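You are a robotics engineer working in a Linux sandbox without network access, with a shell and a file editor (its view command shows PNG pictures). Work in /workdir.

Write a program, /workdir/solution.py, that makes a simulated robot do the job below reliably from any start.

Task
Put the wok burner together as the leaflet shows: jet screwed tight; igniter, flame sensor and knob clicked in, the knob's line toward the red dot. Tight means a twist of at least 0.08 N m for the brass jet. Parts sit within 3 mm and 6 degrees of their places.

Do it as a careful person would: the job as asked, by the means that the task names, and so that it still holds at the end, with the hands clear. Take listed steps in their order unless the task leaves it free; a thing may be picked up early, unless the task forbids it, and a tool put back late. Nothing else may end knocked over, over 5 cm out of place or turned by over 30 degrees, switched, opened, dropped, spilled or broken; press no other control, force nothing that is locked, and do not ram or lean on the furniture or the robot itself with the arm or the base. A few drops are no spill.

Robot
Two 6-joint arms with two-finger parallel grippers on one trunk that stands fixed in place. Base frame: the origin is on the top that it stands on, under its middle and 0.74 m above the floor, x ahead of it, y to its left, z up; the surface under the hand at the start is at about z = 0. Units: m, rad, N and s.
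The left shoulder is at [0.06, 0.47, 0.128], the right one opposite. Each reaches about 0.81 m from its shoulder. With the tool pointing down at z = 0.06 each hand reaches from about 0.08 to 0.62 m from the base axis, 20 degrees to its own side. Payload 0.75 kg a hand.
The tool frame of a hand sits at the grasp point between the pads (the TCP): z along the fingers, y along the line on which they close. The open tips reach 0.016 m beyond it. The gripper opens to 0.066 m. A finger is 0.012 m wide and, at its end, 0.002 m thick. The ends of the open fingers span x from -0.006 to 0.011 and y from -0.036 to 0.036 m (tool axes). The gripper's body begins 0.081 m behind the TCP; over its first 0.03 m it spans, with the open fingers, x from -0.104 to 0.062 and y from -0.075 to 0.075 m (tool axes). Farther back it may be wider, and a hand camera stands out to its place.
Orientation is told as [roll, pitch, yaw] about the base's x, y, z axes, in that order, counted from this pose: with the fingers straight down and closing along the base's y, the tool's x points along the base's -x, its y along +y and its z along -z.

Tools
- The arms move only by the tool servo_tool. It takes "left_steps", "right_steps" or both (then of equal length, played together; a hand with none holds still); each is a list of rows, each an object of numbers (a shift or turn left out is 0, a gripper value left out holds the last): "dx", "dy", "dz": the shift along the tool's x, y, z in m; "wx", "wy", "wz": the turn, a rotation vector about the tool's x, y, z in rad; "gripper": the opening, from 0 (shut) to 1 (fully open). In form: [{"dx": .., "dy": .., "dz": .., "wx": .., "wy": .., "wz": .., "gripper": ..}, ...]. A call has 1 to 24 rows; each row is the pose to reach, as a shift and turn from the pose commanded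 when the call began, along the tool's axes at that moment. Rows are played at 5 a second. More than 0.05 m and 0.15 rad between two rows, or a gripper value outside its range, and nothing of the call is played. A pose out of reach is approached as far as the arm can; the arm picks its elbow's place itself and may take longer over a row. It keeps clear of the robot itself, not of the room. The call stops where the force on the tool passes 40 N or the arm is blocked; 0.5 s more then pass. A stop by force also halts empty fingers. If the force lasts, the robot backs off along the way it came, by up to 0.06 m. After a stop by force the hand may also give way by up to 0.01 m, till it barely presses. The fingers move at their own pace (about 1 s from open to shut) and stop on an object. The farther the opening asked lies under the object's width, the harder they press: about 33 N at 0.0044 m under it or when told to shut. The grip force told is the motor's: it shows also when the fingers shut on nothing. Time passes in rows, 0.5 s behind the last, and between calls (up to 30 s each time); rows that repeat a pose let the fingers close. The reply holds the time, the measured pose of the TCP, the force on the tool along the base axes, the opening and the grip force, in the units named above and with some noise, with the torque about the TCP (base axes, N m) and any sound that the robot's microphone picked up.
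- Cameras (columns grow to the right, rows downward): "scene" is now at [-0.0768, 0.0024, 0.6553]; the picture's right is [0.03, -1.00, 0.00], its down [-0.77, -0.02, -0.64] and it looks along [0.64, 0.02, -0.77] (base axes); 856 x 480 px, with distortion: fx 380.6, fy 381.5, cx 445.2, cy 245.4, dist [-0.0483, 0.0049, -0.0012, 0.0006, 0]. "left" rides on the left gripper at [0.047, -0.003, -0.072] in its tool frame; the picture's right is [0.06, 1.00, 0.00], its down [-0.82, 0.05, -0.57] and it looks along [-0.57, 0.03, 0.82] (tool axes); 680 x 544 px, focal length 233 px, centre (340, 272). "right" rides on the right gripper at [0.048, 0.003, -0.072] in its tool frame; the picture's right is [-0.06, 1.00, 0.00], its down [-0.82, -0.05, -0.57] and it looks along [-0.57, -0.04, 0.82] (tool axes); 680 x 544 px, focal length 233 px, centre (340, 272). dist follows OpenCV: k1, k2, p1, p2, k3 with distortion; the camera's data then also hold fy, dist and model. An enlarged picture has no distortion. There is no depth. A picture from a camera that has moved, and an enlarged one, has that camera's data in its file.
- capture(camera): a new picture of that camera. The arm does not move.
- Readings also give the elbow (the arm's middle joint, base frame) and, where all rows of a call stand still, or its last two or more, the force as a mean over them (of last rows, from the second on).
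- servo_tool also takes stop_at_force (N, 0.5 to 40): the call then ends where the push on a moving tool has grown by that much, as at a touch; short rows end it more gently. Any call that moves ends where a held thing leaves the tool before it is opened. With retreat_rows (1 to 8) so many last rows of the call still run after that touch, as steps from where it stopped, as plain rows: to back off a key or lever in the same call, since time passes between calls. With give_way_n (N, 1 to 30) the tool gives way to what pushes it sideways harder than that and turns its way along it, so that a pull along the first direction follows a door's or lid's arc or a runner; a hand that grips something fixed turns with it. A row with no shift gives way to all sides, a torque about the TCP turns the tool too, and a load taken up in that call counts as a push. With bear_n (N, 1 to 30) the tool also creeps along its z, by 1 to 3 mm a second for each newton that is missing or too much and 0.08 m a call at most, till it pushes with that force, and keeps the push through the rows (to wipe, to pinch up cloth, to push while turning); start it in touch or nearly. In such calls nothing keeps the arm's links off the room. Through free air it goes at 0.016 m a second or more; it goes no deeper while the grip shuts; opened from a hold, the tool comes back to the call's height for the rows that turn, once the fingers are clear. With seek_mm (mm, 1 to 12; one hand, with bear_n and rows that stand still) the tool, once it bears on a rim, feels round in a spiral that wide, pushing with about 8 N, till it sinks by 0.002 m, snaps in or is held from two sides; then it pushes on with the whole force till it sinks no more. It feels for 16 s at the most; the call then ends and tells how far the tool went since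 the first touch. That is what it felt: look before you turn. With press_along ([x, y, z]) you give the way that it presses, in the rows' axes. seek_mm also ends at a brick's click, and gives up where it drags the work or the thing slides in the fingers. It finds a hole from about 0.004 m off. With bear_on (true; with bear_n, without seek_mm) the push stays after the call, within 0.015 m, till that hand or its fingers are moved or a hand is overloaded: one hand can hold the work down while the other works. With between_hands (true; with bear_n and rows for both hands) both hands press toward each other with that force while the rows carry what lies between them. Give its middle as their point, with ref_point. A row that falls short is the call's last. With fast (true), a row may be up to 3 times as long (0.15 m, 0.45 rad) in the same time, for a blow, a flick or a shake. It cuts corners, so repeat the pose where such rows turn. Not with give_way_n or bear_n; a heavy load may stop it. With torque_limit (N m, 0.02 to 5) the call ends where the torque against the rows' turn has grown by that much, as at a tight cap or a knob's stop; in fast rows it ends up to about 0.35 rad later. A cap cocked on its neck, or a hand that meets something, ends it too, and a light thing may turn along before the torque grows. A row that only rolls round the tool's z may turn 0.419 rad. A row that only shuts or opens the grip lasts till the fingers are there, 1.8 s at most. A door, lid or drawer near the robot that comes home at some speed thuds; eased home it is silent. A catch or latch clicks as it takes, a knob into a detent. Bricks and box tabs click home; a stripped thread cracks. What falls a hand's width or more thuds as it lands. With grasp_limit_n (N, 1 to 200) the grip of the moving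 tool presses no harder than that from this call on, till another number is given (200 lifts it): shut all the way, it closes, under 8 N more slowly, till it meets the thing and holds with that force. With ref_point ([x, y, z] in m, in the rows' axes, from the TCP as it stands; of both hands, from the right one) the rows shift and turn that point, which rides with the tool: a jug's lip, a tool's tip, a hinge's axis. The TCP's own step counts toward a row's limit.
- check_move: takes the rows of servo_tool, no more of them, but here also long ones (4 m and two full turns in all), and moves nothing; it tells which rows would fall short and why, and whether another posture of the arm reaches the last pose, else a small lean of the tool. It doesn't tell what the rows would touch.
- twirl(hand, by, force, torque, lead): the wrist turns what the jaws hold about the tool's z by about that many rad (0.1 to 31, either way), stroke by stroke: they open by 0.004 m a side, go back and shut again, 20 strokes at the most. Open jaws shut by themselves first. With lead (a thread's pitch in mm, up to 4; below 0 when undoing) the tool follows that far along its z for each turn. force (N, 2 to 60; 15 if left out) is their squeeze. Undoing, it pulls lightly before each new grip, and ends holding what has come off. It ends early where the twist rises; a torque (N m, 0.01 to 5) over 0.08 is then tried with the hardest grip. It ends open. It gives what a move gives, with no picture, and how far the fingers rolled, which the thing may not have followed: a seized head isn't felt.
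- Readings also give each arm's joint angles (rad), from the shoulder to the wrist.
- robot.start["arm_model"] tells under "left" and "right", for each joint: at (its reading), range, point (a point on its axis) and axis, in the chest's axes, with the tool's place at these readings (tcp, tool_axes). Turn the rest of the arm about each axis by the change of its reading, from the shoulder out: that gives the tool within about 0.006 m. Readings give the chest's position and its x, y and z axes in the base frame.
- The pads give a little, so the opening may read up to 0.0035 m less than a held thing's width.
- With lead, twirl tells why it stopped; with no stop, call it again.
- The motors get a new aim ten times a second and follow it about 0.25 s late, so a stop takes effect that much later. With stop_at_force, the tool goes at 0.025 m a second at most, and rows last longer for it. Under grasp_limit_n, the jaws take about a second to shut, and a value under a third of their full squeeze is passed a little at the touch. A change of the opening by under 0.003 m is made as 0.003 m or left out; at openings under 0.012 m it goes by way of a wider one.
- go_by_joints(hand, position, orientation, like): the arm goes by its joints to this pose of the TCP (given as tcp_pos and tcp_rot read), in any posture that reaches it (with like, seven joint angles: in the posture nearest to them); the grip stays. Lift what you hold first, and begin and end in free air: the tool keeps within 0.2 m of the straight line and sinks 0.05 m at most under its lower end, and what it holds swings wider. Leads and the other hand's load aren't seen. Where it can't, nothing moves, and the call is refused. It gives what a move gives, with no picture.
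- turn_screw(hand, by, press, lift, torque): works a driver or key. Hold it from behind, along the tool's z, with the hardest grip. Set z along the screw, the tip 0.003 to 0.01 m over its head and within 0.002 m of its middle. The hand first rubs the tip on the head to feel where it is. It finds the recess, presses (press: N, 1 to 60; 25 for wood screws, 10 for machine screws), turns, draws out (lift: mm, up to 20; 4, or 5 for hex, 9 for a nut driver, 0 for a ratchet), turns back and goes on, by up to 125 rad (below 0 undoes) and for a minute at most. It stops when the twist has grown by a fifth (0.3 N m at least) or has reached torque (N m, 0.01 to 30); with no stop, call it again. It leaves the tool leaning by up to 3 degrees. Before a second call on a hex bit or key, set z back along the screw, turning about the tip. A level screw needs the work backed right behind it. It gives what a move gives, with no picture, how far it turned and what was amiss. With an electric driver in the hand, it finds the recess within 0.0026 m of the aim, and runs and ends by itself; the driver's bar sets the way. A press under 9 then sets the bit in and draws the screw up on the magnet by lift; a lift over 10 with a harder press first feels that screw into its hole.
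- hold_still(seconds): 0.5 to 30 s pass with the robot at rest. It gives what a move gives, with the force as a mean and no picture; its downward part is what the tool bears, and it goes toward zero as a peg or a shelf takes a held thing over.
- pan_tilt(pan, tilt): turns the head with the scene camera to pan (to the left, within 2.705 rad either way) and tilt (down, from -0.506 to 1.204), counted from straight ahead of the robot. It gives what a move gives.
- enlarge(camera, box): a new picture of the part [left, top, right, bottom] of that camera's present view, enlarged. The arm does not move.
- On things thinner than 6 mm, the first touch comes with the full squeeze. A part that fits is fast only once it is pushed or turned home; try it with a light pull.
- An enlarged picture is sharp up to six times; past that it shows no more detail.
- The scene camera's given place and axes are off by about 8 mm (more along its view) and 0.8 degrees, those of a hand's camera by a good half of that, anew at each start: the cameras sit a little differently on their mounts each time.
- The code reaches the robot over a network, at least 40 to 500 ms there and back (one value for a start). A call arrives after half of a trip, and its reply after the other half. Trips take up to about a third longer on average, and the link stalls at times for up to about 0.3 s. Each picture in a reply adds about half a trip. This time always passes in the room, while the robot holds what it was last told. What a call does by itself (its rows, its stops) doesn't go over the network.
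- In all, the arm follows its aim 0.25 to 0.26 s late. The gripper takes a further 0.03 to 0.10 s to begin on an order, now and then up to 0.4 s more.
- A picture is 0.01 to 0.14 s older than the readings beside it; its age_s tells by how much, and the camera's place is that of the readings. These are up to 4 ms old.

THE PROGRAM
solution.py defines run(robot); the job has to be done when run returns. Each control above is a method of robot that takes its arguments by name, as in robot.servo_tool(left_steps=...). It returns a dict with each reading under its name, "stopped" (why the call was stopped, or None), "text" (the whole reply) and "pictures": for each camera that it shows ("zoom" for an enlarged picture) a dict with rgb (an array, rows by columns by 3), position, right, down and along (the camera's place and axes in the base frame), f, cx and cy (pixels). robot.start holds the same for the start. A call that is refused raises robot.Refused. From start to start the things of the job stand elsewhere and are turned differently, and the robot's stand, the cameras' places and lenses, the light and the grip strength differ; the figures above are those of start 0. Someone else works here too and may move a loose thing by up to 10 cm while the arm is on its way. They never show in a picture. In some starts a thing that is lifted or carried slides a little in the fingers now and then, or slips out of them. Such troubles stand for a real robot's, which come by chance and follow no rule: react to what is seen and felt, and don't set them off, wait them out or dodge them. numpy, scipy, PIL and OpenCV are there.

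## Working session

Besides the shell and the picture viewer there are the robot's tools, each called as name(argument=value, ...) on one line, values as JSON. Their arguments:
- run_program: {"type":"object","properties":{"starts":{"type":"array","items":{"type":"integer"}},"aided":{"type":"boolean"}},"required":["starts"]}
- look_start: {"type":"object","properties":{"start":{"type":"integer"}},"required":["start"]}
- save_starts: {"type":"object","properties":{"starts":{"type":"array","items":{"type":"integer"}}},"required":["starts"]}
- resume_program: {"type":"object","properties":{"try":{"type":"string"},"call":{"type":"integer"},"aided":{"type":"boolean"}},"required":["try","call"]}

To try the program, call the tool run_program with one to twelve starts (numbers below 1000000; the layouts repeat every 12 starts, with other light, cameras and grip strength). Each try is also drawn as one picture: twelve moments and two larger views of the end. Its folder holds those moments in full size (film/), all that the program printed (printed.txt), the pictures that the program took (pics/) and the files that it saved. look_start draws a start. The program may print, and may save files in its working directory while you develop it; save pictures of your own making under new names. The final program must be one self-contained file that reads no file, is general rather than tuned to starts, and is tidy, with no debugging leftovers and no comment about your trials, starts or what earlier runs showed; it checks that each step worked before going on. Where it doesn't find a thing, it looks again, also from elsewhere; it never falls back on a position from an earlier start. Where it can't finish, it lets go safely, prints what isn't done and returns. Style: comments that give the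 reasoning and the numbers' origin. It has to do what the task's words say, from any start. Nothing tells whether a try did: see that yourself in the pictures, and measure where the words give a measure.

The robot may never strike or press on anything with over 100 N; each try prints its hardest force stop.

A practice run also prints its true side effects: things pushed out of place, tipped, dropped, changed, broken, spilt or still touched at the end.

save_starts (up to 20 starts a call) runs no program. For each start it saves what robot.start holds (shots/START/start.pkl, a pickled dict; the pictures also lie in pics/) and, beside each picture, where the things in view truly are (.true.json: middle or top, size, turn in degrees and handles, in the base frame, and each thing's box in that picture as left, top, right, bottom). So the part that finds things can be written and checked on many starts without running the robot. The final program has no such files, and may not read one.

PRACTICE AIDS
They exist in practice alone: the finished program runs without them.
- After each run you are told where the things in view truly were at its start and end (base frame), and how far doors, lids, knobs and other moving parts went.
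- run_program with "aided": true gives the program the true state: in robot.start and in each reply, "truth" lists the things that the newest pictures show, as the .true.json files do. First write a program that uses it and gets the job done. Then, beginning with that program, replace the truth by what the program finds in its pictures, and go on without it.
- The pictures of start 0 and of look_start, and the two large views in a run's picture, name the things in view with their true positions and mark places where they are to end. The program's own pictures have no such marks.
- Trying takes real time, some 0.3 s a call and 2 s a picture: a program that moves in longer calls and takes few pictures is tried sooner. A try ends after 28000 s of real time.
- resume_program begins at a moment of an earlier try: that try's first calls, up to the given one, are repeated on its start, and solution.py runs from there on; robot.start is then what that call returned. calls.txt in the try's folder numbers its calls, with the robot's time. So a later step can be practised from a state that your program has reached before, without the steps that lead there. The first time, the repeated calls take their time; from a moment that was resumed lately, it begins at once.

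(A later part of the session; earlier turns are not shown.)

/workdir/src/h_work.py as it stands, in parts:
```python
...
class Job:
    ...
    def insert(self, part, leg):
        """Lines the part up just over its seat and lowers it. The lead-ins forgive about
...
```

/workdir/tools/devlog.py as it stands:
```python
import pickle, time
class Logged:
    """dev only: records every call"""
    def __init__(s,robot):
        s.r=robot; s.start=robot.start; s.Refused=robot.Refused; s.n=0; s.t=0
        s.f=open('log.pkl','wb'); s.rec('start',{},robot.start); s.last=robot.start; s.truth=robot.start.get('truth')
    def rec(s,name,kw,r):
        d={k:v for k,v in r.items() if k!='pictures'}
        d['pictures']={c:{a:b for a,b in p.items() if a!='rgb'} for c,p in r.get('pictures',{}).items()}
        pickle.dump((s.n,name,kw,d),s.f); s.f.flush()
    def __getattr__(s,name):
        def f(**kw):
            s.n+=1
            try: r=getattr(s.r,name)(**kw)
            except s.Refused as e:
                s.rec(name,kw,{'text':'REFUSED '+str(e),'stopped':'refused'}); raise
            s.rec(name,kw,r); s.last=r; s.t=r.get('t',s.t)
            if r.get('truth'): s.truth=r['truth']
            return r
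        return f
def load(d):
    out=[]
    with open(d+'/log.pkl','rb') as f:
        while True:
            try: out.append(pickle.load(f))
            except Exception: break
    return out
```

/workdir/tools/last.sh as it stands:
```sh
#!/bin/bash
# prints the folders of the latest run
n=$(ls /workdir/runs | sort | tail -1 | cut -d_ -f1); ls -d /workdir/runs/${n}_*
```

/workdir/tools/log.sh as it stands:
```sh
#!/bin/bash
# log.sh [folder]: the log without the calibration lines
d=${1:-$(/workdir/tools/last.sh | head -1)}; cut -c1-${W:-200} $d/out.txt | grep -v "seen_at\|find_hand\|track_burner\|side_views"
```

run_program(starts=[132,133,134,135,136,137,138,139,140,141,142,143], aided=true)

```text
start 132: the program ran to its end; ended at 2037 s after 2011 calls; force stops 0; side effects: none; picture: runs/024_start132/film.png
truly, at the start (base frame, m): grey mixing tube middle [0.274, 0.262, 0.019], turned -40.0 degrees; grey burner head middle [0.428, 0.256, 0.018], turned -93.0 degrees; large brass flame ring middle [0.423, 0.433, 0.013], turned 141.0 degrees; black cover ring middle [0.249, 0.425, 0.012], turned 109.0 degrees; small brass crown middle [0.303, -0.154, 0.015], turned -93.0 degrees; black centre disc middle [0.299, -0.239, 0.013], turned -93.0 degrees; black pan support arm middle [0.433, -0.15, 0.045], turned -3.0 degrees; black pan support arm middle [0.431, -0.21, 0.045], turned -3.0 degrees; black pan support arm middle [0.428, -0.27, 0.045], turned -3.0 degrees; black pan support arm middle [0.425, -0.33, 0.045], turned -3.0 degrees; green bezel middle [0.3, -0.329, 0.017], turned -93.0 degrees; brass jet middle [0.201, -0.178, 0.015], turned -89.0 degrees; white igniter middle [0.247, -0.155, 0.012], turned -96.0 degrees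; copper flame sensor middle [0.18, -0.39, 0.004], turned -96.0 degrees; black control knob middle [0.135, -0.27, 0.005], turned 133.0 degrees; steel burner base middle [0.347, 0.044, 0.038], turned -93.0 degrees
truly, at the end (base frame, m): grey mixing tube middle [0.36, 0.044, 0.064], turned -44.0 degrees; grey burner head middle [0.36, 0.044, 0.082], turned -93.0 degrees; large brass flame ring middle [0.361, 0.044, 0.09], turned 174.0 degrees; black cover ring middle [0.36, 0.044, 0.096], turned 84.0 degrees; small brass crown middle [0.361, 0.044, 0.092], turned -138.0 degrees; black centre disc middle [0.361, 0.044, 0.101], turned -84.0 degrees; black pan support arm middle [0.433, -0.15, 0.045], turned -3.0 degrees; black pan support arm middle [0.427, -0.21, 0.043], turned -3.0 degrees; black pan support arm middle [0.428, -0.27, 0.045], turned -3.0 degrees; black pan support arm middle [0.476, -0.327, 0.016], turned -3.0 degrees; green bezel middle [0.3, -0.329, 0.017], turned -93.0 degrees; white igniter middle [0.363, 0.113, 0.074], turned -84.0 degrees; copper flame sensor middle [0.356, -0.025, 0.074], turned 116.0 degrees; black control knob middle [0.135, -0.27, 0.005], turned 133.0 degrees; steel burner base middle [0.347, 0.044, 0.038], turned -93.0 degrees; leaflet middle [0.628, -0.036, 0.127], turned -93.0 degrees
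the right hand has no free way to [0.36 0.06 0.1 ]; trying again
the crown is not to be seen at the right hand; trying again
the crown is not to be seen at the right hand; trying again
the right hand has no free way to [ 0.4  -0.18  0.02]; trying again
the pan support does not go in; trying again
the pan support does not go in; trying again
the right hand does not reach [ 0.29 -0.01  0.11]; trying again
the pan support does not go in; trying again
the pan support does not go in; trying again
the right hand does not reach [ 0.29 -0.02  0.09]; trying again
no hand can bring the pan support to its place; trying again
no hand can bring the pan support to its place; trying again
no hand can bring the pan support to its place; trying again
no hand can bring the pan support to its place; trying again

start 133: the program ran to its end; ended at 442 s after 295 calls; force stops 0; side effects: none; picture: runs/024_start133/film.png
truly, at the start (base frame, m): grey mixing tube middle [0.161, 0.212, 0.017], turned 65.0 degrees; grey burner head middle [0.421, 0.197, 0.021], turned -88.0 degrees; large brass flame ring middle [0.371, 0.375, 0.016], turned 107.0 degrees; black cover ring middle [0.222, 0.336, 0.015], turned 82.0 degrees; small brass crown middle [0.334, -0.199, 0.018], turned 172.0 degrees; black centre disc middle [0.371, -0.3, 0.016], turned 41.0 degrees; black pan support arm middle [0.462, -0.207, 0.048], turned 2.0 degrees; black pan support arm middle [0.464, -0.267, 0.048], turned 2.0 degrees; black pan support arm middle [0.466, -0.327, 0.048], turned 2.0 degrees; black pan support arm middle [0.469, -0.387, 0.048], turned 2.0 degrees; green bezel middle [0.344, -0.397, 0.02], turned -88.0 degrees; brass jet middle [0.164, -0.091, 0.006],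 turned -74.0 degrees; white igniter middle [0.327, -0.443, 0.015], turned 12.0 degrees; copper flame sensor middle [0.18, -0.323, 0.003], turned 136.0 degrees; black control knob middle [0.268, -0.467, 0.015], turned 96.0 degrees; steel burner base middle [0.359, -0.021, 0.041], turned -88.0 degrees
truly, at the end (base frame, m): grey mixing tube middle [0.161, 0.212, 0.017], turned 65.0 degrees; grey burner head middle [0.421, 0.197, 0.021], turned -88.0 degrees; large brass flame ring middle [0.371, 0.375, 0.016], turned 107.0 degrees; black cover ring middle [0.222, 0.336, 0.015], turned 82.0 degrees; small brass crown middle [0.334, -0.199, 0.018], turned 172.0 degrees; black centre disc middle [0.371, -0.3, 0.016], turned 41.0 degrees; black pan support arm middle [0.462, -0.207, 0.048], turned 2.0 degrees; black pan support arm middle [0.464, -0.267, 0.048], turned 2.0 degrees; black pan support arm middle [0.466, -0.327, 0.048], turned 2.0 degrees; black pan support arm middle [0.469, -0.387, 0.048], turned 2.0 degrees; green bezel middle [0.344, -0.397, 0.02], turned -88.0 degrees; brass jet middle [0.371, -0.02, 0.067], turned 103.0 degrees; white igniter middle [0.369, 0.048, 0.077], turned -52.0 degrees; copper flame sensor middle [0.18, -0.323, 0.003], turned 136.0 degrees; black control knob middle [0.268, -0.467, 0.015], turned 96.0 degrees; cherry parts board middle [0.359, -0.021, 0.01], turned -88.0 degrees
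the jet is not where it was seen; trying again
the right arm refused: it found no way there; nothing moved; trying again
the right arm refused: it found no way there; nothing moved; trying again
the right arm refused: it found no way there; nothing moved; trying again
the right arm refused: it found no way there; nothing moved; trying again

start 134: the program ran to its end; ended at 504 s after 406 calls; force stops 0; side effects: none; picture: runs/024_start134/film.png
truly, at the start (base frame, m): grey mixing tube middle [0.267, 0.302, 0.024], turned 159.0 degrees; grey burner head middle [0.425, 0.302, 0.023], turned -89.0 degrees; large brass flame ring middle [0.489, 0.467, 0.018], turned -153.0 degrees; black cover ring middle [0.266, 0.454, 0.017], turned -52.0 degrees; small brass crown middle [0.329, -0.115, 0.02], turned -89.0 degrees; black centre disc middle [0.348, -0.189, 0.018], turned -51.0 degrees; black pan support arm middle [0.459, -0.102, 0.05], turned 1.0 degrees; black pan support arm middle [0.46, -0.162, 0.05], turned 1.0 degrees; black pan support arm middle [0.462, -0.222, 0.05], turned 1.0 degrees; black pan support arm middle [0.463, -0.282, 0.05], turned 1.0 degrees; green bezel middle [0.338, -0.29, 0.022], turned -89.0 degrees; brass jet middle [0.155, -0.137, 0.008], turned 17.0 degrees; white igniter middle [0.17, -0.135, 0.005], turned 0.0 degrees; copper flame sensor middle [0.175, -0.347, 0.005], turned 48.0 degrees; black control knob middle [0.206, -0.276, 0.022], turned 116.0 degrees; steel burner base middle [0.36, 0.086, 0.043], turned -89.0 degrees
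truly, at the end (base frame, m): grey mixing tube middle [0.267, 0.302, 0.024], turned 159.0 degrees; grey burner head middle [0.425, 0.302, 0.023], turned -89.0 degrees; large brass flame ring middle [0.489, 0.467, 0.018], turned -153.0 degrees; black cover ring middle [0.266, 0.454, 0.017], turned -52.0 degrees; small brass crown middle [0.329, -0.115, 0.02], turned -89.0 degrees; black centre disc middle [0.348, -0.189, 0.018], turned -51.0 degrees; black pan support arm middle [0.459, -0.102, 0.05], turned 1.0 degrees; black pan support arm middle [0.46, -0.162, 0.05], turned 1.0 degrees; black pan support arm middle [0.462, -0.222, 0.05], turned 1.0 degrees; black pan support arm middle [0.463, -0.282, 0.05], turned 1.0 degrees; green bezel middle [0.338, -0.29, 0.022], turned -89.0 degrees; brass jet middle [0.372, 0.086, 0.069], turned -102.0 degrees; white igniter middle [0.371, 0.155, 0.079], turned -110.0 degrees; copper flame sensor middle [0.175, -0.347, 0.005], turned 48.0 degrees; black control knob middle [0.206, -0.276, 0.022], turned 116.0 degrees

start 135: the program ran to its end; ended at 987 s after 960 calls; force stops 0; side effects: none; picture: runs/024_start135/film.png
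truly, at the start (base frame, m): grey mixing tube middle [0.125, 0.181, 0.013], turned -59.0 degrees; grey burner head middle [0.389, 0.187, 0.024], turned -161.0 degrees; large brass flame ring middle [0.373, 0.344, 0.019], turned -2.0 degrees; black cover ring middle [0.171, 0.301, 0.018], turned 17.0 degrees; small brass crown middle [0.52, -0.441, 0.021], turned 125.0 degrees; black centre disc middle [0.374, -0.334, 0.019], turned -151.0 degrees; black pan support arm middle [0.457, -0.207, 0.051], turned 5.0 degrees; black pan support arm middle [0.462, -0.267, 0.051], turned 5.0 degrees; black pan support arm middle [0.467, -0.327, 0.051], turned 5.0 degrees; black pan support arm middle [0.472, -0.387, 0.051], turned 5.0 degrees; green bezel middle [0.348, -0.403, 0.023], turned -85.0 degrees; brass jet middle [0.161, -0.27, 0.009], turned -174.0 degrees; white igniter middle [0.2, -0.22, 0.018], turned -46.0 degrees; copper flame sensor middle [0.304, -0.418, 0.019], turned -177.0 degrees; black control knob middle [0.273, -0.328, 0.023], turned -160.0 degrees; steel burner base middle [0.345, -0.026, 0.044], turned -85.0 degrees
truly, at the end (base frame, m): grey mixing tube middle [0.357, -0.025, 0.07], turned 92.0 degrees; grey burner head middle [0.358, -0.025, 0.088], turned -78.0 degrees; large brass flame ring middle [0.37, -0.018, 0.1], turned 53.0 degrees; black cover ring middle [0.371, -0.018, 0.106], turned 76.0 degrees; small brass crown middle [0.358, -0.025, 0.098], turned 35.0 degrees; black centre disc middle [0.358, -0.024, 0.107], turned 2.0 degrees; black pan support arm middle [0.457, -0.207, 0.051], turned 5.0 degrees; black pan support arm middle [0.46, -0.267, 0.05], turned 5.0 degrees; black pan support arm middle [0.458, -0.328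, 0.025], turned 5.0 degrees; black pan support arm middle [0.294, 0.028, 0.096], turned 140.0 degrees; green bezel middle [0.349, -0.403, 0.023], turned -85.0 degrees; brass jet middle [0.357, -0.025, 0.07], turned 62.0 degrees; white igniter middle [0.351, 0.043, 0.08], turned -102.0 degrees; copper flame sensor middle [0.364, -0.094, 0.08], turned -63.0 degrees; black control knob middle [0.274, -0.328, 0.023], turned -160.0 degrees; steel burner base middle [0.345, -0.026, 0.044], turned -85.0 degrees
the igniter is not where it was seen; trying again
the pan support does not sit right; trying again
the burner is not to be seen; trying again
the burner is not to be seen; trying again
the burner is not to be seen; trying again
the pan support is not where it was seen; trying again
the pan support is not where it was seen; looking on
the pan support is not where it was seen; looking on

start 136: the program ran to its end; ended at 1138 s after 1038 calls; force stops 0; side effects: none; picture: runs/024_start136/film.png
truly, at the start (base frame, m): grey mixing tube middle [0.252, 0.313, 0.016], turned 97.0 degrees; grey burner head middle [0.473, 0.225, 0.014], turned -97.0 degrees; large brass flame ring middle [0.59, 0.39, 0.007], turned 46.0 degrees; black cover ring middle [0.355, 0.432, 0.009], turned -103.0 degrees; small brass crown middle [0.3, -0.42, 0.007], turned 40.0 degrees; black centre disc middle [0.309, -0.259, 0.009], turned -97.0 degrees; black pan support arm middle [0.449, -0.18, 0.042], turned -7.0 degrees; black pan support arm middle [0.442, -0.24, 0.042], turned -7.0 degrees; black pan support arm middle [0.435, -0.299, 0.042], turned -7.0 degrees; black pan support arm middle [0.428, -0.359, 0.042], turned -7.0 degrees; green bezel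 middle [0.303, -0.349, 0.013], turned -97.0 degrees; brass jet middle [0.264, -0.214, 0.011], turned -154.0 degrees; white igniter middle [0.208, -0.139, 0.009], turned -3.0 degrees; copper flame sensor middle [0.186, -0.249, 0.009], turned 55.0 degrees; black control knob middle [0.139, -0.349, 0.002], turned 35.0 degrees; steel burner base middle [0.377, 0.02, 0.035], turned -97.0 degrees
truly, at the end (base frame, m): grey mixing tube middle [0.388, 0.021, 0.061], turned 143.0 degrees; grey burner head middle [0.388, 0.021, 0.078], turned -97.0 degrees; large brass flame ring middle [0.388, 0.021, 0.086], turned -34.0 degrees; black cover ring middle [0.388, 0.02, 0.093], turned -96.0 degrees; small brass crown middle [0.388, 0.021, 0.089], turned 162.0 degrees; black centre disc middle [0.388, 0.021, 0.098], turned -68.0 degrees; black pan support arm middle [0.449, -0.18, 0.042], turned -7.0 degrees; black pan support arm middle [0.44, -0.243, 0.022], turned -10.0 degrees; black pan support arm middle [0.454, 0.072, 0.087], turned 38.0 degrees; black pan support arm middle [0.337, 0.086, 0.087], turned 128.0 degrees; green bezel middle [0.303, -0.349, 0.013], turned -97.0 degrees; brass jet middle [0.388, 0.02, 0.06], turned 105.0 degrees; white igniter middle [0.397, 0.089, 0.07], turned -152.0 degrees; copper flame sensor middle [0.38, -0.048, 0.07], turned -87.0 degrees; black control knob middle [0.139, -0.349, 0.002], turned 35.0 degrees; steel burner base middle [0.376, 0.022, 0.035], turned -97.0 degrees
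the right wrist would have to flip; trying again
the right hand does not reach [ 0.44 -0.07  0.11]; trying again
the right wrist would have to flip; trying again
the pan support is not where it was seen; trying again
no hand can bring the pan support to its place; trying again
no hand can bring the pan support to its place; trying again
no hand can bring the pan support to its place; trying again
no hand can bring the pan support to its place; trying again

start 137: the program ran to its end; ended at 579 s after 521 calls; force stops 0; side effects: none; picture: runs/024_start137/film.png
truly, at the start (base frame, m): grey mixing tube middle [0.237, 0.244, 0.017], turned 160.0 degrees; grey burner head middle [0.507, 0.25, 0.016], turned -84.0 degrees; large brass flame ring middle [0.456, 0.452, 0.01], turned -3.0 degrees; black cover ring middle [0.244, 0.378, 0.01], turned -12.0 degrees; small brass crown middle [0.336, -0.152, 0.013], turned -92.0 degrees; black centre disc middle [0.346, -0.259, 0.011], turned 132.0 degrees; black pan support arm middle [0.466, -0.148, 0.043], turned -2.0 degrees; black pan support arm middle [0.463, -0.208, 0.043], turned -2.0 degrees; black pan support arm middle [0.461, -0.268, 0.043], turned -2.0 degrees; black pan support arm middle [0.458, -0.328, 0.043], turned -2.0 degrees; green bezel middle [0.333, -0.327, 0.014], turned -92.0 degrees; brass jet middle [0.188, -0.072, 0.0], turned 153.0 degrees; white igniter middle [0.166, -0.148, -0.002], turned 30.0 degrees; copper flame sensor middle [0.184, -0.387, -0.002], turned -14.0 degrees; black control knob middle [0.144, -0.329, 0.003], turned 5.0 degrees; steel burner base middle [0.378, 0.046, 0.036], turned -92.0 degrees
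truly, at the end (base frame, m): grey mixing tube middle [0.391, 0.046, 0.062], turned -134.0 degrees; grey burner head middle [0.39, 0.046, 0.08], turned -90.0 degrees; large brass flame ring middle [0.39, 0.047, 0.087], turned -112.0 degrees; black cover ring middle [0.244, 0.378, 0.01], turned -12.0 degrees; small brass crown middle [0.336, -0.152, 0.013], turned -92.0 degrees; black centre disc middle [0.346, -0.259, 0.011], turned 132.0 degrees; black pan support arm middle [0.466, -0.148, 0.043], turned -2.0 degrees; black pan support arm middle [0.463, -0.208, 0.043], turned -2.0 degrees; black pan support arm middle [0.461, -0.268, 0.043], turned -2.0 degrees; black pan support arm middle [0.458, -0.328, 0.043], turned -2.0 degrees; green bezel middle [0.333, -0.327, 0.014], turned -92.0 degrees; brass jet middle [0.391, 0.046, 0.061], turned 52.0 degrees; white igniter middle [0.394, 0.115, 0.071], turned -89.0 degrees; copper flame sensor middle [0.388, -0.023, 0.071], turned -85.0 degrees; black control knob middle [0.144, -0.329, 0.003], turned 5.0 degrees
the flame ring has slipped out of the left hand; trying again
no hand can bring the flame ring to its place; trying again
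no hand can bring the flame ring to its place; trying again
no hand can bring the flame ring to its place; trying again
no hand can bring the flame ring to its place; trying again

start 138: the program ran to its end; ended at 769 s after 486 calls; force stops 0; side effects: none; picture: runs/024_start138/film.png
truly, at the start (base frame, m): grey mixing tube middle [0.143, 0.23, 0.013], turned 108.0 degrees; grey burner head middle [0.343, 0.323, 0.024], turned -1.0 degrees; large brass flame ring middle [0.508, 0.477, 0.018], turned -125.0 degrees; black cover ring middle [0.306, 0.531, 0.017], turned -164.0 degrees; small brass crown middle [0.328, -0.102, 0.021], turned -89.0 degrees; black centre disc middle [0.379, -0.17, 0.019], turned 30.0 degrees; black pan support arm middle [0.457, -0.09, 0.051], turned 1.0 degrees; black pan support arm middle [0.458, -0.15, 0.051], turned 1.0 degrees; black pan support arm middle [0.459, -0.21, 0.051], turned 1.0 degrees; black pan support arm middle [0.46, -0.27, 0.051], turned 1.0 degrees; green bezel middle [0.335, -0.277, 0.022], turned -89.0 degrees; brass jet middle [0.178, 0.012, 0.008], turned -158.0 degrees; white igniter middle [0.276, -0.177, 0.018], turned -70.0 degrees; copper flame sensor middle [0.18, -0.233, 0.006], turned 129.0 degrees; black control knob middle [0.156, -0.321, 0.011], turned -116.0 degrees; steel burner base middle [0.359, 0.098, 0.044], turned -89.0 degrees
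truly, at the end (base frame, m): grey mixing tube middle [0.373, 0.098, 0.07], turned 163.0 degrees; grey burner head middle [0.373, 0.098, 0.088], turned 31.0 degrees; large brass flame ring middle [0.505, 0.469, 0.018], turned -123.0 degrees; black cover ring middle [0.306, 0.532, 0.017], turned -164.0 degrees; small brass crown middle [0.328, -0.102, 0.021], turned -89.0 degrees; black centre disc middle [0.379, -0.17, 0.019], turned 30.0 degrees; black pan support arm middle [0.457, -0.09, 0.051], turned 1.0 degrees; black pan support arm middle [0.458, -0.15, 0.051], turned 1.0 degrees; black pan support arm middle [0.459, -0.21, 0.051], turned 1.0 degrees; black pan support arm middle [0.46, -0.27, 0.051], turned 1.0 degrees; green bezel middle [0.335, -0.277, 0.022], turned -89.0 degrees; brass jet middle [0.372, 0.098, 0.069], turned 67.0 degrees; white igniter middle [0.371, 0.167, 0.079], turned -110.0 degrees; copper flame sensor middle [0.374, 0.029, 0.079], turned -92.0 degrees; black control knob middle [0.156, -0.321, 0.011], turned -116.0 degrees; steel burner base middle [0.36, 0.098, 0.044], turned -89.0 degrees
the flame ring has slipped out of the left hand; trying again
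the flame ring has slipped out of the left hand; trying again
the flame ring has slipped out of the left hand; trying again
the flame ring has slipped out of the left hand; trying again
the flame ring has slipped out of the left hand; trying again

start 139: the program ran to its end; ended at 2078 s after 2102 calls; force stops 0; side effects: none; picture: runs/024_start139/film.png
truly, at the start (base frame, m): grey mixing tube middle [0.174, 0.269, 0.007], turned -121.0 degrees; grey burner head middle [0.447, 0.259, 0.018], turned -96.0 degrees; large brass flame ring middle [0.475, 0.446, 0.012], turned 164.0 degrees; black cover ring middle [0.298, 0.418, 0.012], turned 139.0 degrees; small brass crown middle [0.352, -0.369, 0.015], turned 149.0 degrees; black centre disc middle [0.295, -0.169, 0.013], turned -172.0 degrees; black pan support arm middle [0.432, -0.147, 0.045], turned -6.0 degrees; black pan support arm middle [0.426, -0.207, 0.045], turned -6.0 degrees; black pan support arm middle [0.42, -0.266, 0.045], turned -6.0 degrees; black pan support arm middle [0.414, -0.326, 0.045], turned -6.0 degrees; green bezel middle [0.289, -0.319, 0.016], turned -96.0 degrees; brass jet middle [0.148, -0.121, 0.002], turned 115.0 degrees; white igniter middle [0.272, -0.229, 0.012], turned 5.0 degrees; copper flame sensor middle [0.174, -0.278, 0.012], turned 139.0 degrees; black control knob middle [0.134, -0.221, 0.005], turned 69.0 degrees; steel burner base middle [0.355, 0.052, 0.038], turned -96.0 degrees
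truly, at the end (base frame, m): grey mixing tube middle [0.368, 0.05, 0.064], turned -177.0 degrees; grey burner head middle [0.368, 0.05, 0.082], turned -96.0 degrees; large brass flame ring middle [0.368, 0.049, 0.089], turned -171.0 degrees; black cover ring middle [0.368, 0.049, 0.096], turned 107.0 degrees; small brass crown middle [0.369, 0.049, 0.092], turned 131.0 degrees; black centre disc middle [0.368, 0.049, 0.101], turned -158.0 degrees; black pan support arm middle [0.432, -0.147, 0.045], turned -6.0 degrees; black pan support arm middle [0.426, -0.206, 0.045], turned -6.0 degrees; black pan support arm middle [0.485, -0.273, 0.011], turned -6.0 degrees; black pan support arm middle [0.315, 0.114, 0.09], turned 129.0 degrees; green bezel middle [0.289, -0.319, 0.016], turned -96.0 degrees; white igniter middle [0.375, 0.119, 0.074], turned -95.0 degrees; copper flame sensor middle [0.361, -0.018, 0.074], turned -59.0 degrees; black control knob middle [0.134, -0.221, 0.005], turned 69.0 degrees; leaflet middle [0.647, 0.004, 0.127], turned -95.0 degrees; steel burner base middle [0.355, 0.052, 0.038], turned -96.0 degrees
the pan support does not go in; trying again
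the pan support does not go in; trying again
the right hand does not reach [ 0.3  -0.01  0.14]; trying again
the pan support seems to lie differently at each look; trying again
the pan support does not go in; trying again
the right hand does not reach [ 0.3  -0.    0.12]; trying again
the right hand does not reach [ 0.3  -0.    0.14]; trying again
the pan support is not where it was seen; trying again
the pan support is not where it was seen; trying again
the pan support is not where it was seen; trying again
the pan support is not where it was seen; trying again

start 140: the program ran to its end; ended at 675 s after 604 calls; force stops 0; side effects: none; picture: runs/024_start140/film.png
truly, at the start (base frame, m): grey mixing tube middle [0.143, 0.23, 0.01], turned 78.0 degrees; grey burner head middle [0.465, 0.279, 0.02], turned -6.0 degrees; large brass flame ring middle [0.528, 0.453, 0.013], turned 53.0 degrees; black cover ring middle [0.312, 0.399, 0.015], turned -65.0 degrees; small brass crown middle [0.333, -0.14, 0.018], turned -89.0 degrees; black centre disc middle [0.525, -0.379, 0.009], turned -67.0 degrees; black pan support arm middle [0.463, -0.128, 0.048], turned 1.0 degrees; black pan support arm middle [0.464, -0.188, 0.048], turned 1.0 degrees; black pan support arm middle [0.465, -0.248, 0.048], turned 1.0 degrees; black pan support arm middle [0.466, -0.308, 0.048], turned 1.0 degrees; green bezel middle [0.341, -0.315, 0.019], turned -89.0 degrees; brass jet middle [0.225, -0.184, 0.017], turned 39.0 degrees; white igniter middle [0.217, -0.121, 0.014], turned -41.0 degrees; copper flame sensor middle [0.158, -0.227, 0.003], turned 111.0 degrees; black control knob middle [0.178, -0.358, 0.008], turned -38.0 degrees; steel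 burner base middle [0.364, 0.061, 0.041], turned -89.0 degrees
truly, at the end (base frame, m): grey mixing tube middle [0.376, 0.061, 0.067], turned 127.0 degrees; grey burner head middle [0.376, 0.061, 0.084], turned -89.0 degrees; large brass flame ring middle [0.376, 0.06, 0.092], turned 68.0 degrees; black cover ring middle [0.312, 0.399, 0.015], turned -65.0 degrees; small brass crown middle [0.333, -0.14, 0.018], turned -89.0 degrees; black centre disc middle [0.525, -0.38, 0.009], turned -67.0 degrees; black pan support arm middle [0.463, -0.128, 0.048], turned 1.0 degrees; black pan support arm middle [0.464, -0.188, 0.048], turned 1.0 degrees; black pan support arm middle [0.465, -0.248, 0.048], turned 1.0 degrees; black pan support arm middle [0.466, -0.308, 0.048], turned 1.0 degrees; green bezel middle [0.341, -0.315, 0.019], turned -89.0 degrees; white igniter middle [0.375, 0.13, 0.076], turned -83.0 degrees; copper flame sensor middle [0.378, -0.008, 0.076], turned -95.0 degrees; black control knob middle [0.178, -0.358, 0.008], turned -38.0 degrees
the flame ring has slipped out of the left hand; trying again

start 141: the program ran to its end; ended at 184 s after 137 calls; force stops 0; side effects: none; picture: runs/024_start141/film.png
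truly, at the start (base frame, m): grey mixing tube middle [0.245, 0.158, 0.025], turned -122.0 degrees; grey burner head middle [0.441, 0.2, 0.023], turned -86.0 degrees; large brass flame ring middle [0.512, 0.383, 0.018], turned -59.0 degrees; black cover ring middle [0.225, 0.392, 0.018], turned 140.0 degrees; small brass crown middle [0.597, -0.366, 0.016], turned -174.0 degrees; black centre disc middle [0.413, -0.281, 0.018], turned 68.0 degrees; black pan support arm middle [0.495, -0.203, 0.051], turned 4.0 degrees; black pan support arm middle [0.499, -0.262, 0.051], turned 4.0 degrees; black pan support arm middle [0.504, -0.322, 0.051], turned 4.0 degrees; black pan support arm middle [0.508, -0.382, 0.051], turned 4.0 degrees; green bezel middle [0.384, -0.396, 0.022], turned -86.0 degrees; brass jet middle [0.238, -0.226, 0.02], turned 97.0 degrees; white igniter middle [0.185, -0.2, 0.006], turned 27.0 degrees; copper flame sensor middle [0.2, -0.401, 0.006], turned -142.0 degrees; black control knob middle [0.278, -0.457, 0.023], turned -72.0 degrees; steel burner base middle [0.386, -0.02, 0.044], turned -86.0 degrees
truly, at the end (base frame, m): grey mixing tube middle [0.245, 0.158, 0.025], turned -122.0 degrees; grey burner head middle [0.441, 0.2, 0.023], turned -86.0 degrees; large brass flame ring middle [0.512, 0.383, 0.018], turned -59.0 degrees; black cover ring middle [0.225, 0.392, 0.018], turned 140.0 degrees; small brass crown middle [0.597, -0.366, 0.016], turned -174.0 degrees; black centre disc middle [0.413, -0.281, 0.018], turned 68.0 degrees; black pan support arm middle [0.495, -0.203, 0.051], turned 4.0 degrees; black pan support arm middle [0.499, -0.262, 0.051], turned 4.0 degrees; black pan support arm middle [0.504, -0.322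, 0.051], turned 4.0 degrees; black pan support arm middle [0.508, -0.382, 0.051], turned 4.0 degrees; green bezel middle [0.384, -0.396, 0.022], turned -86.0 degrees; brass jet middle [0.399, -0.019, 0.072], turned 115.0 degrees; white igniter middle [0.185, -0.2, 0.006], turned 27.0 degrees; copper flame sensor middle [0.2, -0.401, 0.006], turned -142.0 degrees; black control knob middle [0.278, -0.457, 0.023], turned -72.0 degrees
the left hand does not reach [ 0.41 -0.02  0.07]; trying again
the left hand does not reach [ 0.41 -0.02  0.07]; trying again
the left hand does not reach [ 0.41 -0.02  0.07]; trying again
the left hand does not reach [ 0.41 -0.02  0.07]; trying again
the left hand does not reach [ 0.41 -0.02  0.07]; trying again

start 142: the program ran to its end; ended at 455 s after 318 calls; force stops 1, the hardest at 40 N; side effects: none; picture: runs/024_start142/film.png
truly, at the start (base frame, m): grey mixing tube middle [0.22, 0.256, 0.019], turned -13.0 degrees; grey burner head middle [0.449, 0.295, 0.018], turned -92.0 degrees; large brass flame ring middle [0.497, 0.463, 0.013], turned 180.0 degrees; black cover ring middle [0.336, 0.485, 0.012], turned 33.0 degrees; small brass crown middle [0.328, -0.116, 0.015], turned -92.0 degrees; black centre disc middle [0.366, -0.202, 0.013], turned 148.0 degrees; black pan support arm middle [0.458, -0.111, 0.045], turned -2.0 degrees; black pan support arm middle [0.456, -0.171, 0.045], turned -2.0 degrees; black pan support arm middle [0.454, -0.231, 0.045], turned -2.0 degrees; black pan support arm middle [0.451, -0.291, 0.045], turned -2.0 degrees; green bezel middle [0.326, -0.291, 0.017], turned -92.0 degrees; brass jet middle [0.16, -0.088, 0.003], turned -130.0 degrees; white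 igniter middle [0.179, -0.18, 0.0], turned -68.0 degrees; copper flame sensor middle [0.209, -0.363, 0.0], turned -47.0 degrees; black control knob middle [0.163, -0.311, 0.005], turned 105.0 degrees; steel burner base middle [0.37, 0.083, 0.038], turned -92.0 degrees
truly, at the end (base frame, m): grey mixing tube middle [0.22, 0.256, 0.019], turned -13.0 degrees; grey burner head middle [0.449, 0.295, 0.018], turned -92.0 degrees; large brass flame ring middle [0.497, 0.463, 0.013], turned 180.0 degrees; black cover ring middle [0.336, 0.485, 0.012], turned 33.0 degrees; small brass crown middle [0.328, -0.116, 0.015], turned -92.0 degrees; black centre disc middle [0.366, -0.203, 0.013], turned 148.0 degrees; black pan support arm middle [0.458, -0.111, 0.045], turned -2.0 degrees; black pan support arm middle [0.456, -0.171, 0.045], turned -2.0 degrees; black pan support arm middle [0.454, -0.231, 0.045], turned -2.0 degrees; black pan support arm middle [0.452, -0.291, 0.045], turned -2.0 degrees; green bezel middle [0.326, -0.291, 0.017], turned -92.0 degrees; brass jet middle [0.384, 0.081, 0.064], turned -152.0 degrees; white igniter middle [0.387, 0.15, 0.074], turned 48.0 degrees; copper flame sensor middle [0.381, 0.012, 0.075], turned -80.0 degrees; black control knob middle [0.163, -0.311, 0.005], turned 105.0 degrees
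the left hand does not reach [0.38 0.01 0.12]; trying again
the left hand does not reach [0.38 0.01 0.12]; trying again
the left hand does not reach [0.38 0.01 0.12]; trying again
the left hand does not reach [0.38 0.01 0.12]; trying again
the left hand does not reach [0.38 0.01 0.12]; trying again

start 143: the program ran to its end; ended at 434 s after 345 calls; force stops 0; side effects: none; picture: runs/024_start143/film.png
truly, at the start (base frame, m): grey mixing tube middle [0.268, 0.142, 0.016], turned -45.0 degrees; grey burner head middle [0.389, 0.184, 0.014], turned -165.0 degrees; large brass flame ring middle [0.417, 0.337, 0.009], turned 180.0 degrees; black cover ring middle [0.265, 0.359, 0.009], turned 96.0 degrees; small brass crown middle [0.326, -0.237, 0.012], turned -86.0 degrees; black centre disc middle [0.561, -0.435, 0.0], turned 59.0 degrees; black pan support arm middle [0.455, -0.218, 0.042], turned 4.0 degrees; black pan support arm middle [0.459, -0.278, 0.042], turned 4.0 degrees; black pan support arm middle [0.463, -0.338, 0.042], turned 4.0 degrees; black pan support arm middle [0.467, -0.398, 0.042], turned 4.0 degrees; green bezel middle [0.343, -0.411, 0.013], turned -86.0 degrees; brass jet middle [0.205, -0.309, 0.011], turned 73.0 degrees; white igniter middle [0.212, -0.233, 0.009], turned -43.0 degrees; copper flame sensor middle [0.154, -0.372, -0.003], turned -178.0 degrees; black control knob middle [0.232, -0.47, 0.014], turned -76.0 degrees; steel burner base middle [0.346, -0.035, 0.035], turned -86.0 degrees
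truly, at the end (base frame, m): grey mixing tube middle [0.268, 0.142, 0.016], turned -45.0 degrees; grey burner head middle [0.389, 0.184, 0.014], turned -165.0 degrees; large brass flame ring middle [0.417, 0.337, 0.009], turned 180.0 degrees; black cover ring middle [0.265, 0.359, 0.009], turned 96.0 degrees; small brass crown middle [0.326, -0.237, 0.012], turned -86.0 degrees; black centre disc middle [0.561, -0.435, 0.0], turned 59.0 degrees; black pan support arm middle [0.455, -0.218, 0.042], turned 4.0 degrees; black pan support arm middle [0.459, -0.278, 0.042], turned 4.0 degrees; black pan support arm middle [0.463, -0.338, 0.042], turned 4.0 degrees; black pan support arm middle [0.467, -0.398, 0.042], turned 4.0 degrees; green bezel middle [0.343, -0.411, 0.013], turned -86.0 degrees; brass jet middle [0.359, -0.035, 0.06], turned 120.0 degrees; white igniter middle [0.354, 0.034, 0.07], turned -65.0 degrees; copper flame sensor middle [0.154, -0.372, -0.003], turned -178.0 degrees; black control knob middle [0.232, -0.47, 0.014], turned -76.0 degrees
the flame sensor is not where it was seen; looking on
the flame sensor is not where it was seen; looking on
```

```bash
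cd /workdir; for s in 137 138 140; do echo == $s; W=190 tools/log.sh runs/024_start$s | grep -A14 "burner head DONE" | tail -13 | sed 's/ [01]\.[0-9]*\/[0-9]*//g'; done; tail -5 runs/024_start140/out.txt | cut -c1-200
```

```text
== 137
 483   538 leg flame ring n128 tot 3.8 room [12. 12.] | L th-0 [lean-0 c0.2] [lean0 c0.7]  (1.8s) 
 484   546 travel left miss [ 0.3  3.9  0.4  0.  -0.4 -0. ]  (0.1s) 
 485   546 inspect left flame ring at [ 49.  409.9 -44.9] tilt 0.1 yaw 173.5 ERR [-0.   1.3  0.6] tilt 0/0 (0.1s) 
 487   548 move left miss [ 1.6  0.2  1.8  0.1 -0.3  0.2] F[2.9, 0.1, 3.7] gap 25.4   (0.0s) 
 488   548 inspect left flame ring at [ 48.7 410.1 -44.8] tilt 0.2 yaw 173.5 ERR [-0.4  1.5  0.7] tilt 0/0 (0.1s) 
 490   550 move left miss [-0.6  0.7  0.4  0.2  0.1  0.1] F[1.8, 0.1, 3.7] gap 25.4   (0.0s) 
 491   552 jaws F[-1.8, 1.4, 0.3] gap 12.7   (0.0s) 
 491   552 take flame ring (2.1s) 
 492   553 feel left miss [-1.9  0.4 -4.8  0.   0.9 -0.2] F[-0.3, -0.5, -11.6] gap 12.7   (0.0s) 
 493   558 travel left miss [ 0.2  0.7 -6.1  0.5  0.3  0.2]  (0.5s) 
 497   558 measure left flame ring at [-0.8  1.9 43. ] tilt 4.5 yaw 60.1 ERR [-0.7  0.3 -0.5] tilt 4/4 inhand [ 0.  -1.   3.9  3.9  0.5  0. ] (0.7s) 
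 505   567 approach left miss [ 0.2 -0.2 -1.3  0.1 -0.2 -0.3] F[1.2, -1.7, 2.8] gap 12.7   (0.0s) 
 509   567 measure left flame ring at [-0.3  0.4 35.1] tilt 3.4 yaw 59.8 ERR [ 0.4 -0.1  0.6] tilt 3/4 inhand [ 0.2 -2.   9.3  7.4  0.6  0. ] (
== 138
 393   610 leg flame ring n178 tot 3.9 room [12. 12.] | L th-0 [lean-0 c0.2] [lean0 c0.8]  (3.1s) 
 394   622 travel left miss [-1.8  0.9 -0.1  0.1 -0.2 -0.1]  (0.1s) 
 395   622 inspect left flame ring at [142.9 376.2 -45.2] tilt 0.1 yaw 6.1 ERR [ 5.9 -2.6  0.3] tilt 0/0 (0.1s) 
 397   625 move left miss [ 0.6 -1.2  0.6 -0.2 -0.2 -0. ] F[1.5, 0.8, 3.8] gap 25.3   (0.0s) 
 398   625 inspect left flame ring at [142.8 376.2 -45.2] tilt 0.1 yaw 6.1 ERR [ 5.8 -2.7  0.3] tilt 0/0 (0.1s) 
 400   628 move left miss [ 0.2  0.2  0.3  0.1  0.1 -0.1] F[1.2, 1.0, 4.9] gap 25.3   (0.0s) 
 401   630 jaws F[-7.7, -1.1, 0.4] gap 13.0   (0.0s) 
 401   630 take flame ring (3.4s) 
 402   632 feel left miss [-2.9  0.2 -7.   0.1  0.9 -0. ] F[1.1, 0.3, -12.0] gap 13.2   (0.0s) 
 403   635 travel left miss [ 85.6 384.5  12.7   0.5   0.8  63.6]  (1.1s)  !!the flame ring has slipped out of the left hand
 403   635 put   (1.1s)  !!the flame ring has slipped out of the left hand
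 403   635 RECOVER <run_path>.Trouble: the flame ring has slipped out of the left hand
 404   637 jaws F[9.5, 0.6, -0.9] gap 6.0   (0.0s) 
== 140
 481   534 leg flame ring n186 tot 4.0 room [12. 12.] | L th-0 [lean-11 c0.2] [lean0 c0.8]  (2.7s) 
 482   543 travel left miss [ 2.1 -0.5  2.  -0.  -0.2 -0.1]  (0.1s) 
 483   543 inspect left flame ring at [158.  389.9 -46.5] tilt 10.7 yaw -3.6 ERR [3.9 0.  0.9] tilt 11/11 (0.1s) 
 485   546 move left miss [ 0.4 -0.6  1.4  0.1 -0.3 -0. ] F[4.3, -0.2, 2.6] gap 25.4   (0.0s) 
 486   546 inspect left flame ring at [157.9 389.7 -46.6] tilt 10.6 yaw -3.6 ERR [ 3.8 -0.2  0.8] tilt 11/11 (0.1s) 
 488   548 move left miss [ 1.1  0.1  3.1  0.1 -0.5  0. ] F[1.9, 0.0, 3.6] gap 25.4   (0.0s) 
 492   552 approach left miss [-0.   0.4  0.2  0.  -0.1  0. ] F[2.0, 1.0, 2.6] gap 25.4   (0.0s) 
 493   554 jaws F[-8.1, -0.3, 0.0] gap 12.5   (0.0s) 
 493   554 take flame ring (3.1s) 
 494   555 feel left miss [-0.8  1.1 -4.9  0.2  0.8  0.1] F[3.9, 0.6, -10.1] gap 12.5   (0.0s) 
 495   560 travel left miss [-2.4  0.9 -5.3  0.3  0.5 -0.2]  (1.1s) 
 499   560 measure left flame ring at [-3.1  2.  43.1] tilt 5.2 yaw 14.7 ERR [ 0.9  0.9 -0.4] tilt 5/5 inhand [-0.1  1.3  4.6 -4.5  1.3  0.1] (0.9s) 
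 511   574 approach left miss [ 0.3 -0.4  1.1 -0.2 -0.  -0. ] F[0.8, -1.8, 2.0] gap 12.5   (0.1s) 
 592   661 survey flame ring? NONE; centre disc? ERR [-4.9  1.4  1.2] tilt 27/29 0.45/273 0.74/588 0.80/1227 0.78/283 0.09/516 0.09/526 (4.3s) 
 598   661 track_burner [-0.1  0.3  0.   0.   0.   0. ] 0.62/2793 (0.4s) 
 604   661 survey flame ring? NONE; centre disc? ERR [-4.9  1.4  1.2] tilt 27/29 0.46/273 0.74/588 0.80/1227 0.78/283 0.09/517 0.09/517 (4.6s) 
 604   661 install ======== flame ring FAILED wall 1079 0.46/273 0.74/588 0.80/1227 0.78/283 0.09/517 0.09/517 (36.6s) 
 604   661 END the flame ring is nowhere to be seen
```

```bash
cd /workdir && for s in runs/021_start127 runs/024_start13{2,5,6,7,8,9} runs/024_start140; do echo == $s; grep "measure.*flame ring.*inhand\|slipped.*hand$" $s/out.txt | grep -v "put\|RECOV" | sed 's/ [01]\.[0-9]*\/[0-9]*//g; s/measure left flame ring at .* inhand//' | cut -c1-60 | tr '\n' '|'; python3 - $s <<'E'
import sys; sys.path.insert(0,'/workdir/tools')
from devlog import load
import re
n=[int(l.split()[0]) for l in open(sys.argv[1]+'/out.txt') if 'take flame ring' in l][0]
L=load(sys.argv[1]); print('\n',[(L[k][3]['left_gripper_force'],L[k][3]['left_width'],L[k][3]['left_torque']) for k in (n,n+1,n+2)])
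E
done; python3 tools/replay.py 024_start137 497 509 >/dev/null
```

```text
== runs/021_start127
 359   435  [-1.2  1.   2.8 -3.  -0.2 -0.5] (0.5s) | 378   451  [-1.2  1.   3.  -3.1 -0.  -0.5] (0.5s) |== runs/024_start132
 437   536  [-1.   0.8  3.2 -3.2  0.2  0.1] (0.9s) | 453   550  [-0.9  1.   3.4 -2.8  1.3  0. ] (1.0s) |
 [(32.9, 0.0131, [-0.1, 0.14, -0.01]), (33.2, 0.013, [0.18, -0.3, 0.01]), (32.9, 0.013, [0.43, 0.25, -0.04])]
== runs/024_start135
 440   498  [-1.4  0.8  2.5 -3.  -0.5 -0.1] (0.9s) | 448   503  [-1.1  0.8  2.7 -2.7  1.2 -0.1] (0.9s) |
 [(31.1, 0.0125, [-0.15, -0.23, -0.09]), (31.0, 0.0125, [0.07, -0.35, 0.06]), (30.9, 0.0125, [-0.07, -0.1, -0.05])]
== runs/024_start136
 395   478  [-0.3 -0.6  2.2  2.3 -0.1  0. ] (0.7s) | 411   492  [-0.2 -0.4  2.5  1.9 -0.1  0. ] (0.8s) |
 [(30.4, 0.0131, [0.08, 0.27, 0.04]), (30.4, 0.0131, [-0.17, -0.13, -0.05]), (29.7, 0.0131, [0.3, 0.33, 0.04])]
== runs/024_start137
 497   558  [ 0.  -1.   3.9  3.9  0.5  0. ] (0.7s) | 509   567  [ 0.2 -2.   9.3  7.4  0.6  0. ] (0.9s) | 510   570 approach left miss [-2.8 -3.4 14.6 -1.2 -0.4 -0.7|
 [(32.1, 0.0127, [-0.12, 0.08, -0.04]), (32.1, 0.0127, [-0.22, -0.25, -0.01]), (32.1, 0.0127, [0.3, 0.36, 0.04])]
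== runs/024_start138
 403   635 travel left miss [ 85.6 384.5  12.7   0.5   0.8  | 424   670 travel left miss [100.5 364.8 -12.1   0.3  -0.3  | 445   704 travel left miss [ 67.7 382.2  28.    0.1   0.1  | 465   735 feel left miss [ 1.1 -0.   1.2  0.  -0.2 -0. ] F[| 486   769 travel left miss [ 50.5 366.8  18.5   0.6   0.6 1|
 [(28.9, 0.013, [0.11, -0.34, -0.03]), (29.0, 0.0132, [0.17, -0.29, 0.0]), (21.7, 0.0, [0.05, 0.32, 0.0])]
== runs/024_start139
 417   488  [-1.   0.6  1.6 -1.9 -0.2 -0.2] (0.8s) | 433   502  [-0.9  0.7  2.1 -1.7  0.3 -0.2] (0.9s) |
 [(32.7, 0.0129, [0.04, -0.1, -0.06]), (33.6, 0.0129, [0.27, -0.31, 0.01]), (32.4, 0.0129, [0.44, 0.2, -0.02])]
== runs/024_start140
 499   560  [-0.1  1.3  4.6 -4.5  1.3  0.1] (0.9s) | 515   574  [ 0.4  2.6 12.5 -9.9  1.2  0.1] (1.0s) | 516   577 approach left miss [-0.2  0.3 13.   0.1 -0.7 -0. |
 [(32.7, 0.0125, [-0.01, -0.14, 0.06]), (33.1, 0.0125, [0.2, -0.26, -0.01]), (32.5, 0.0129, [0.38, 0.22, 0.01])]Traceback (most recent call last):
  File "<stdin>", line 5, in <module>
KeyError: 'left_gripper_force'
```

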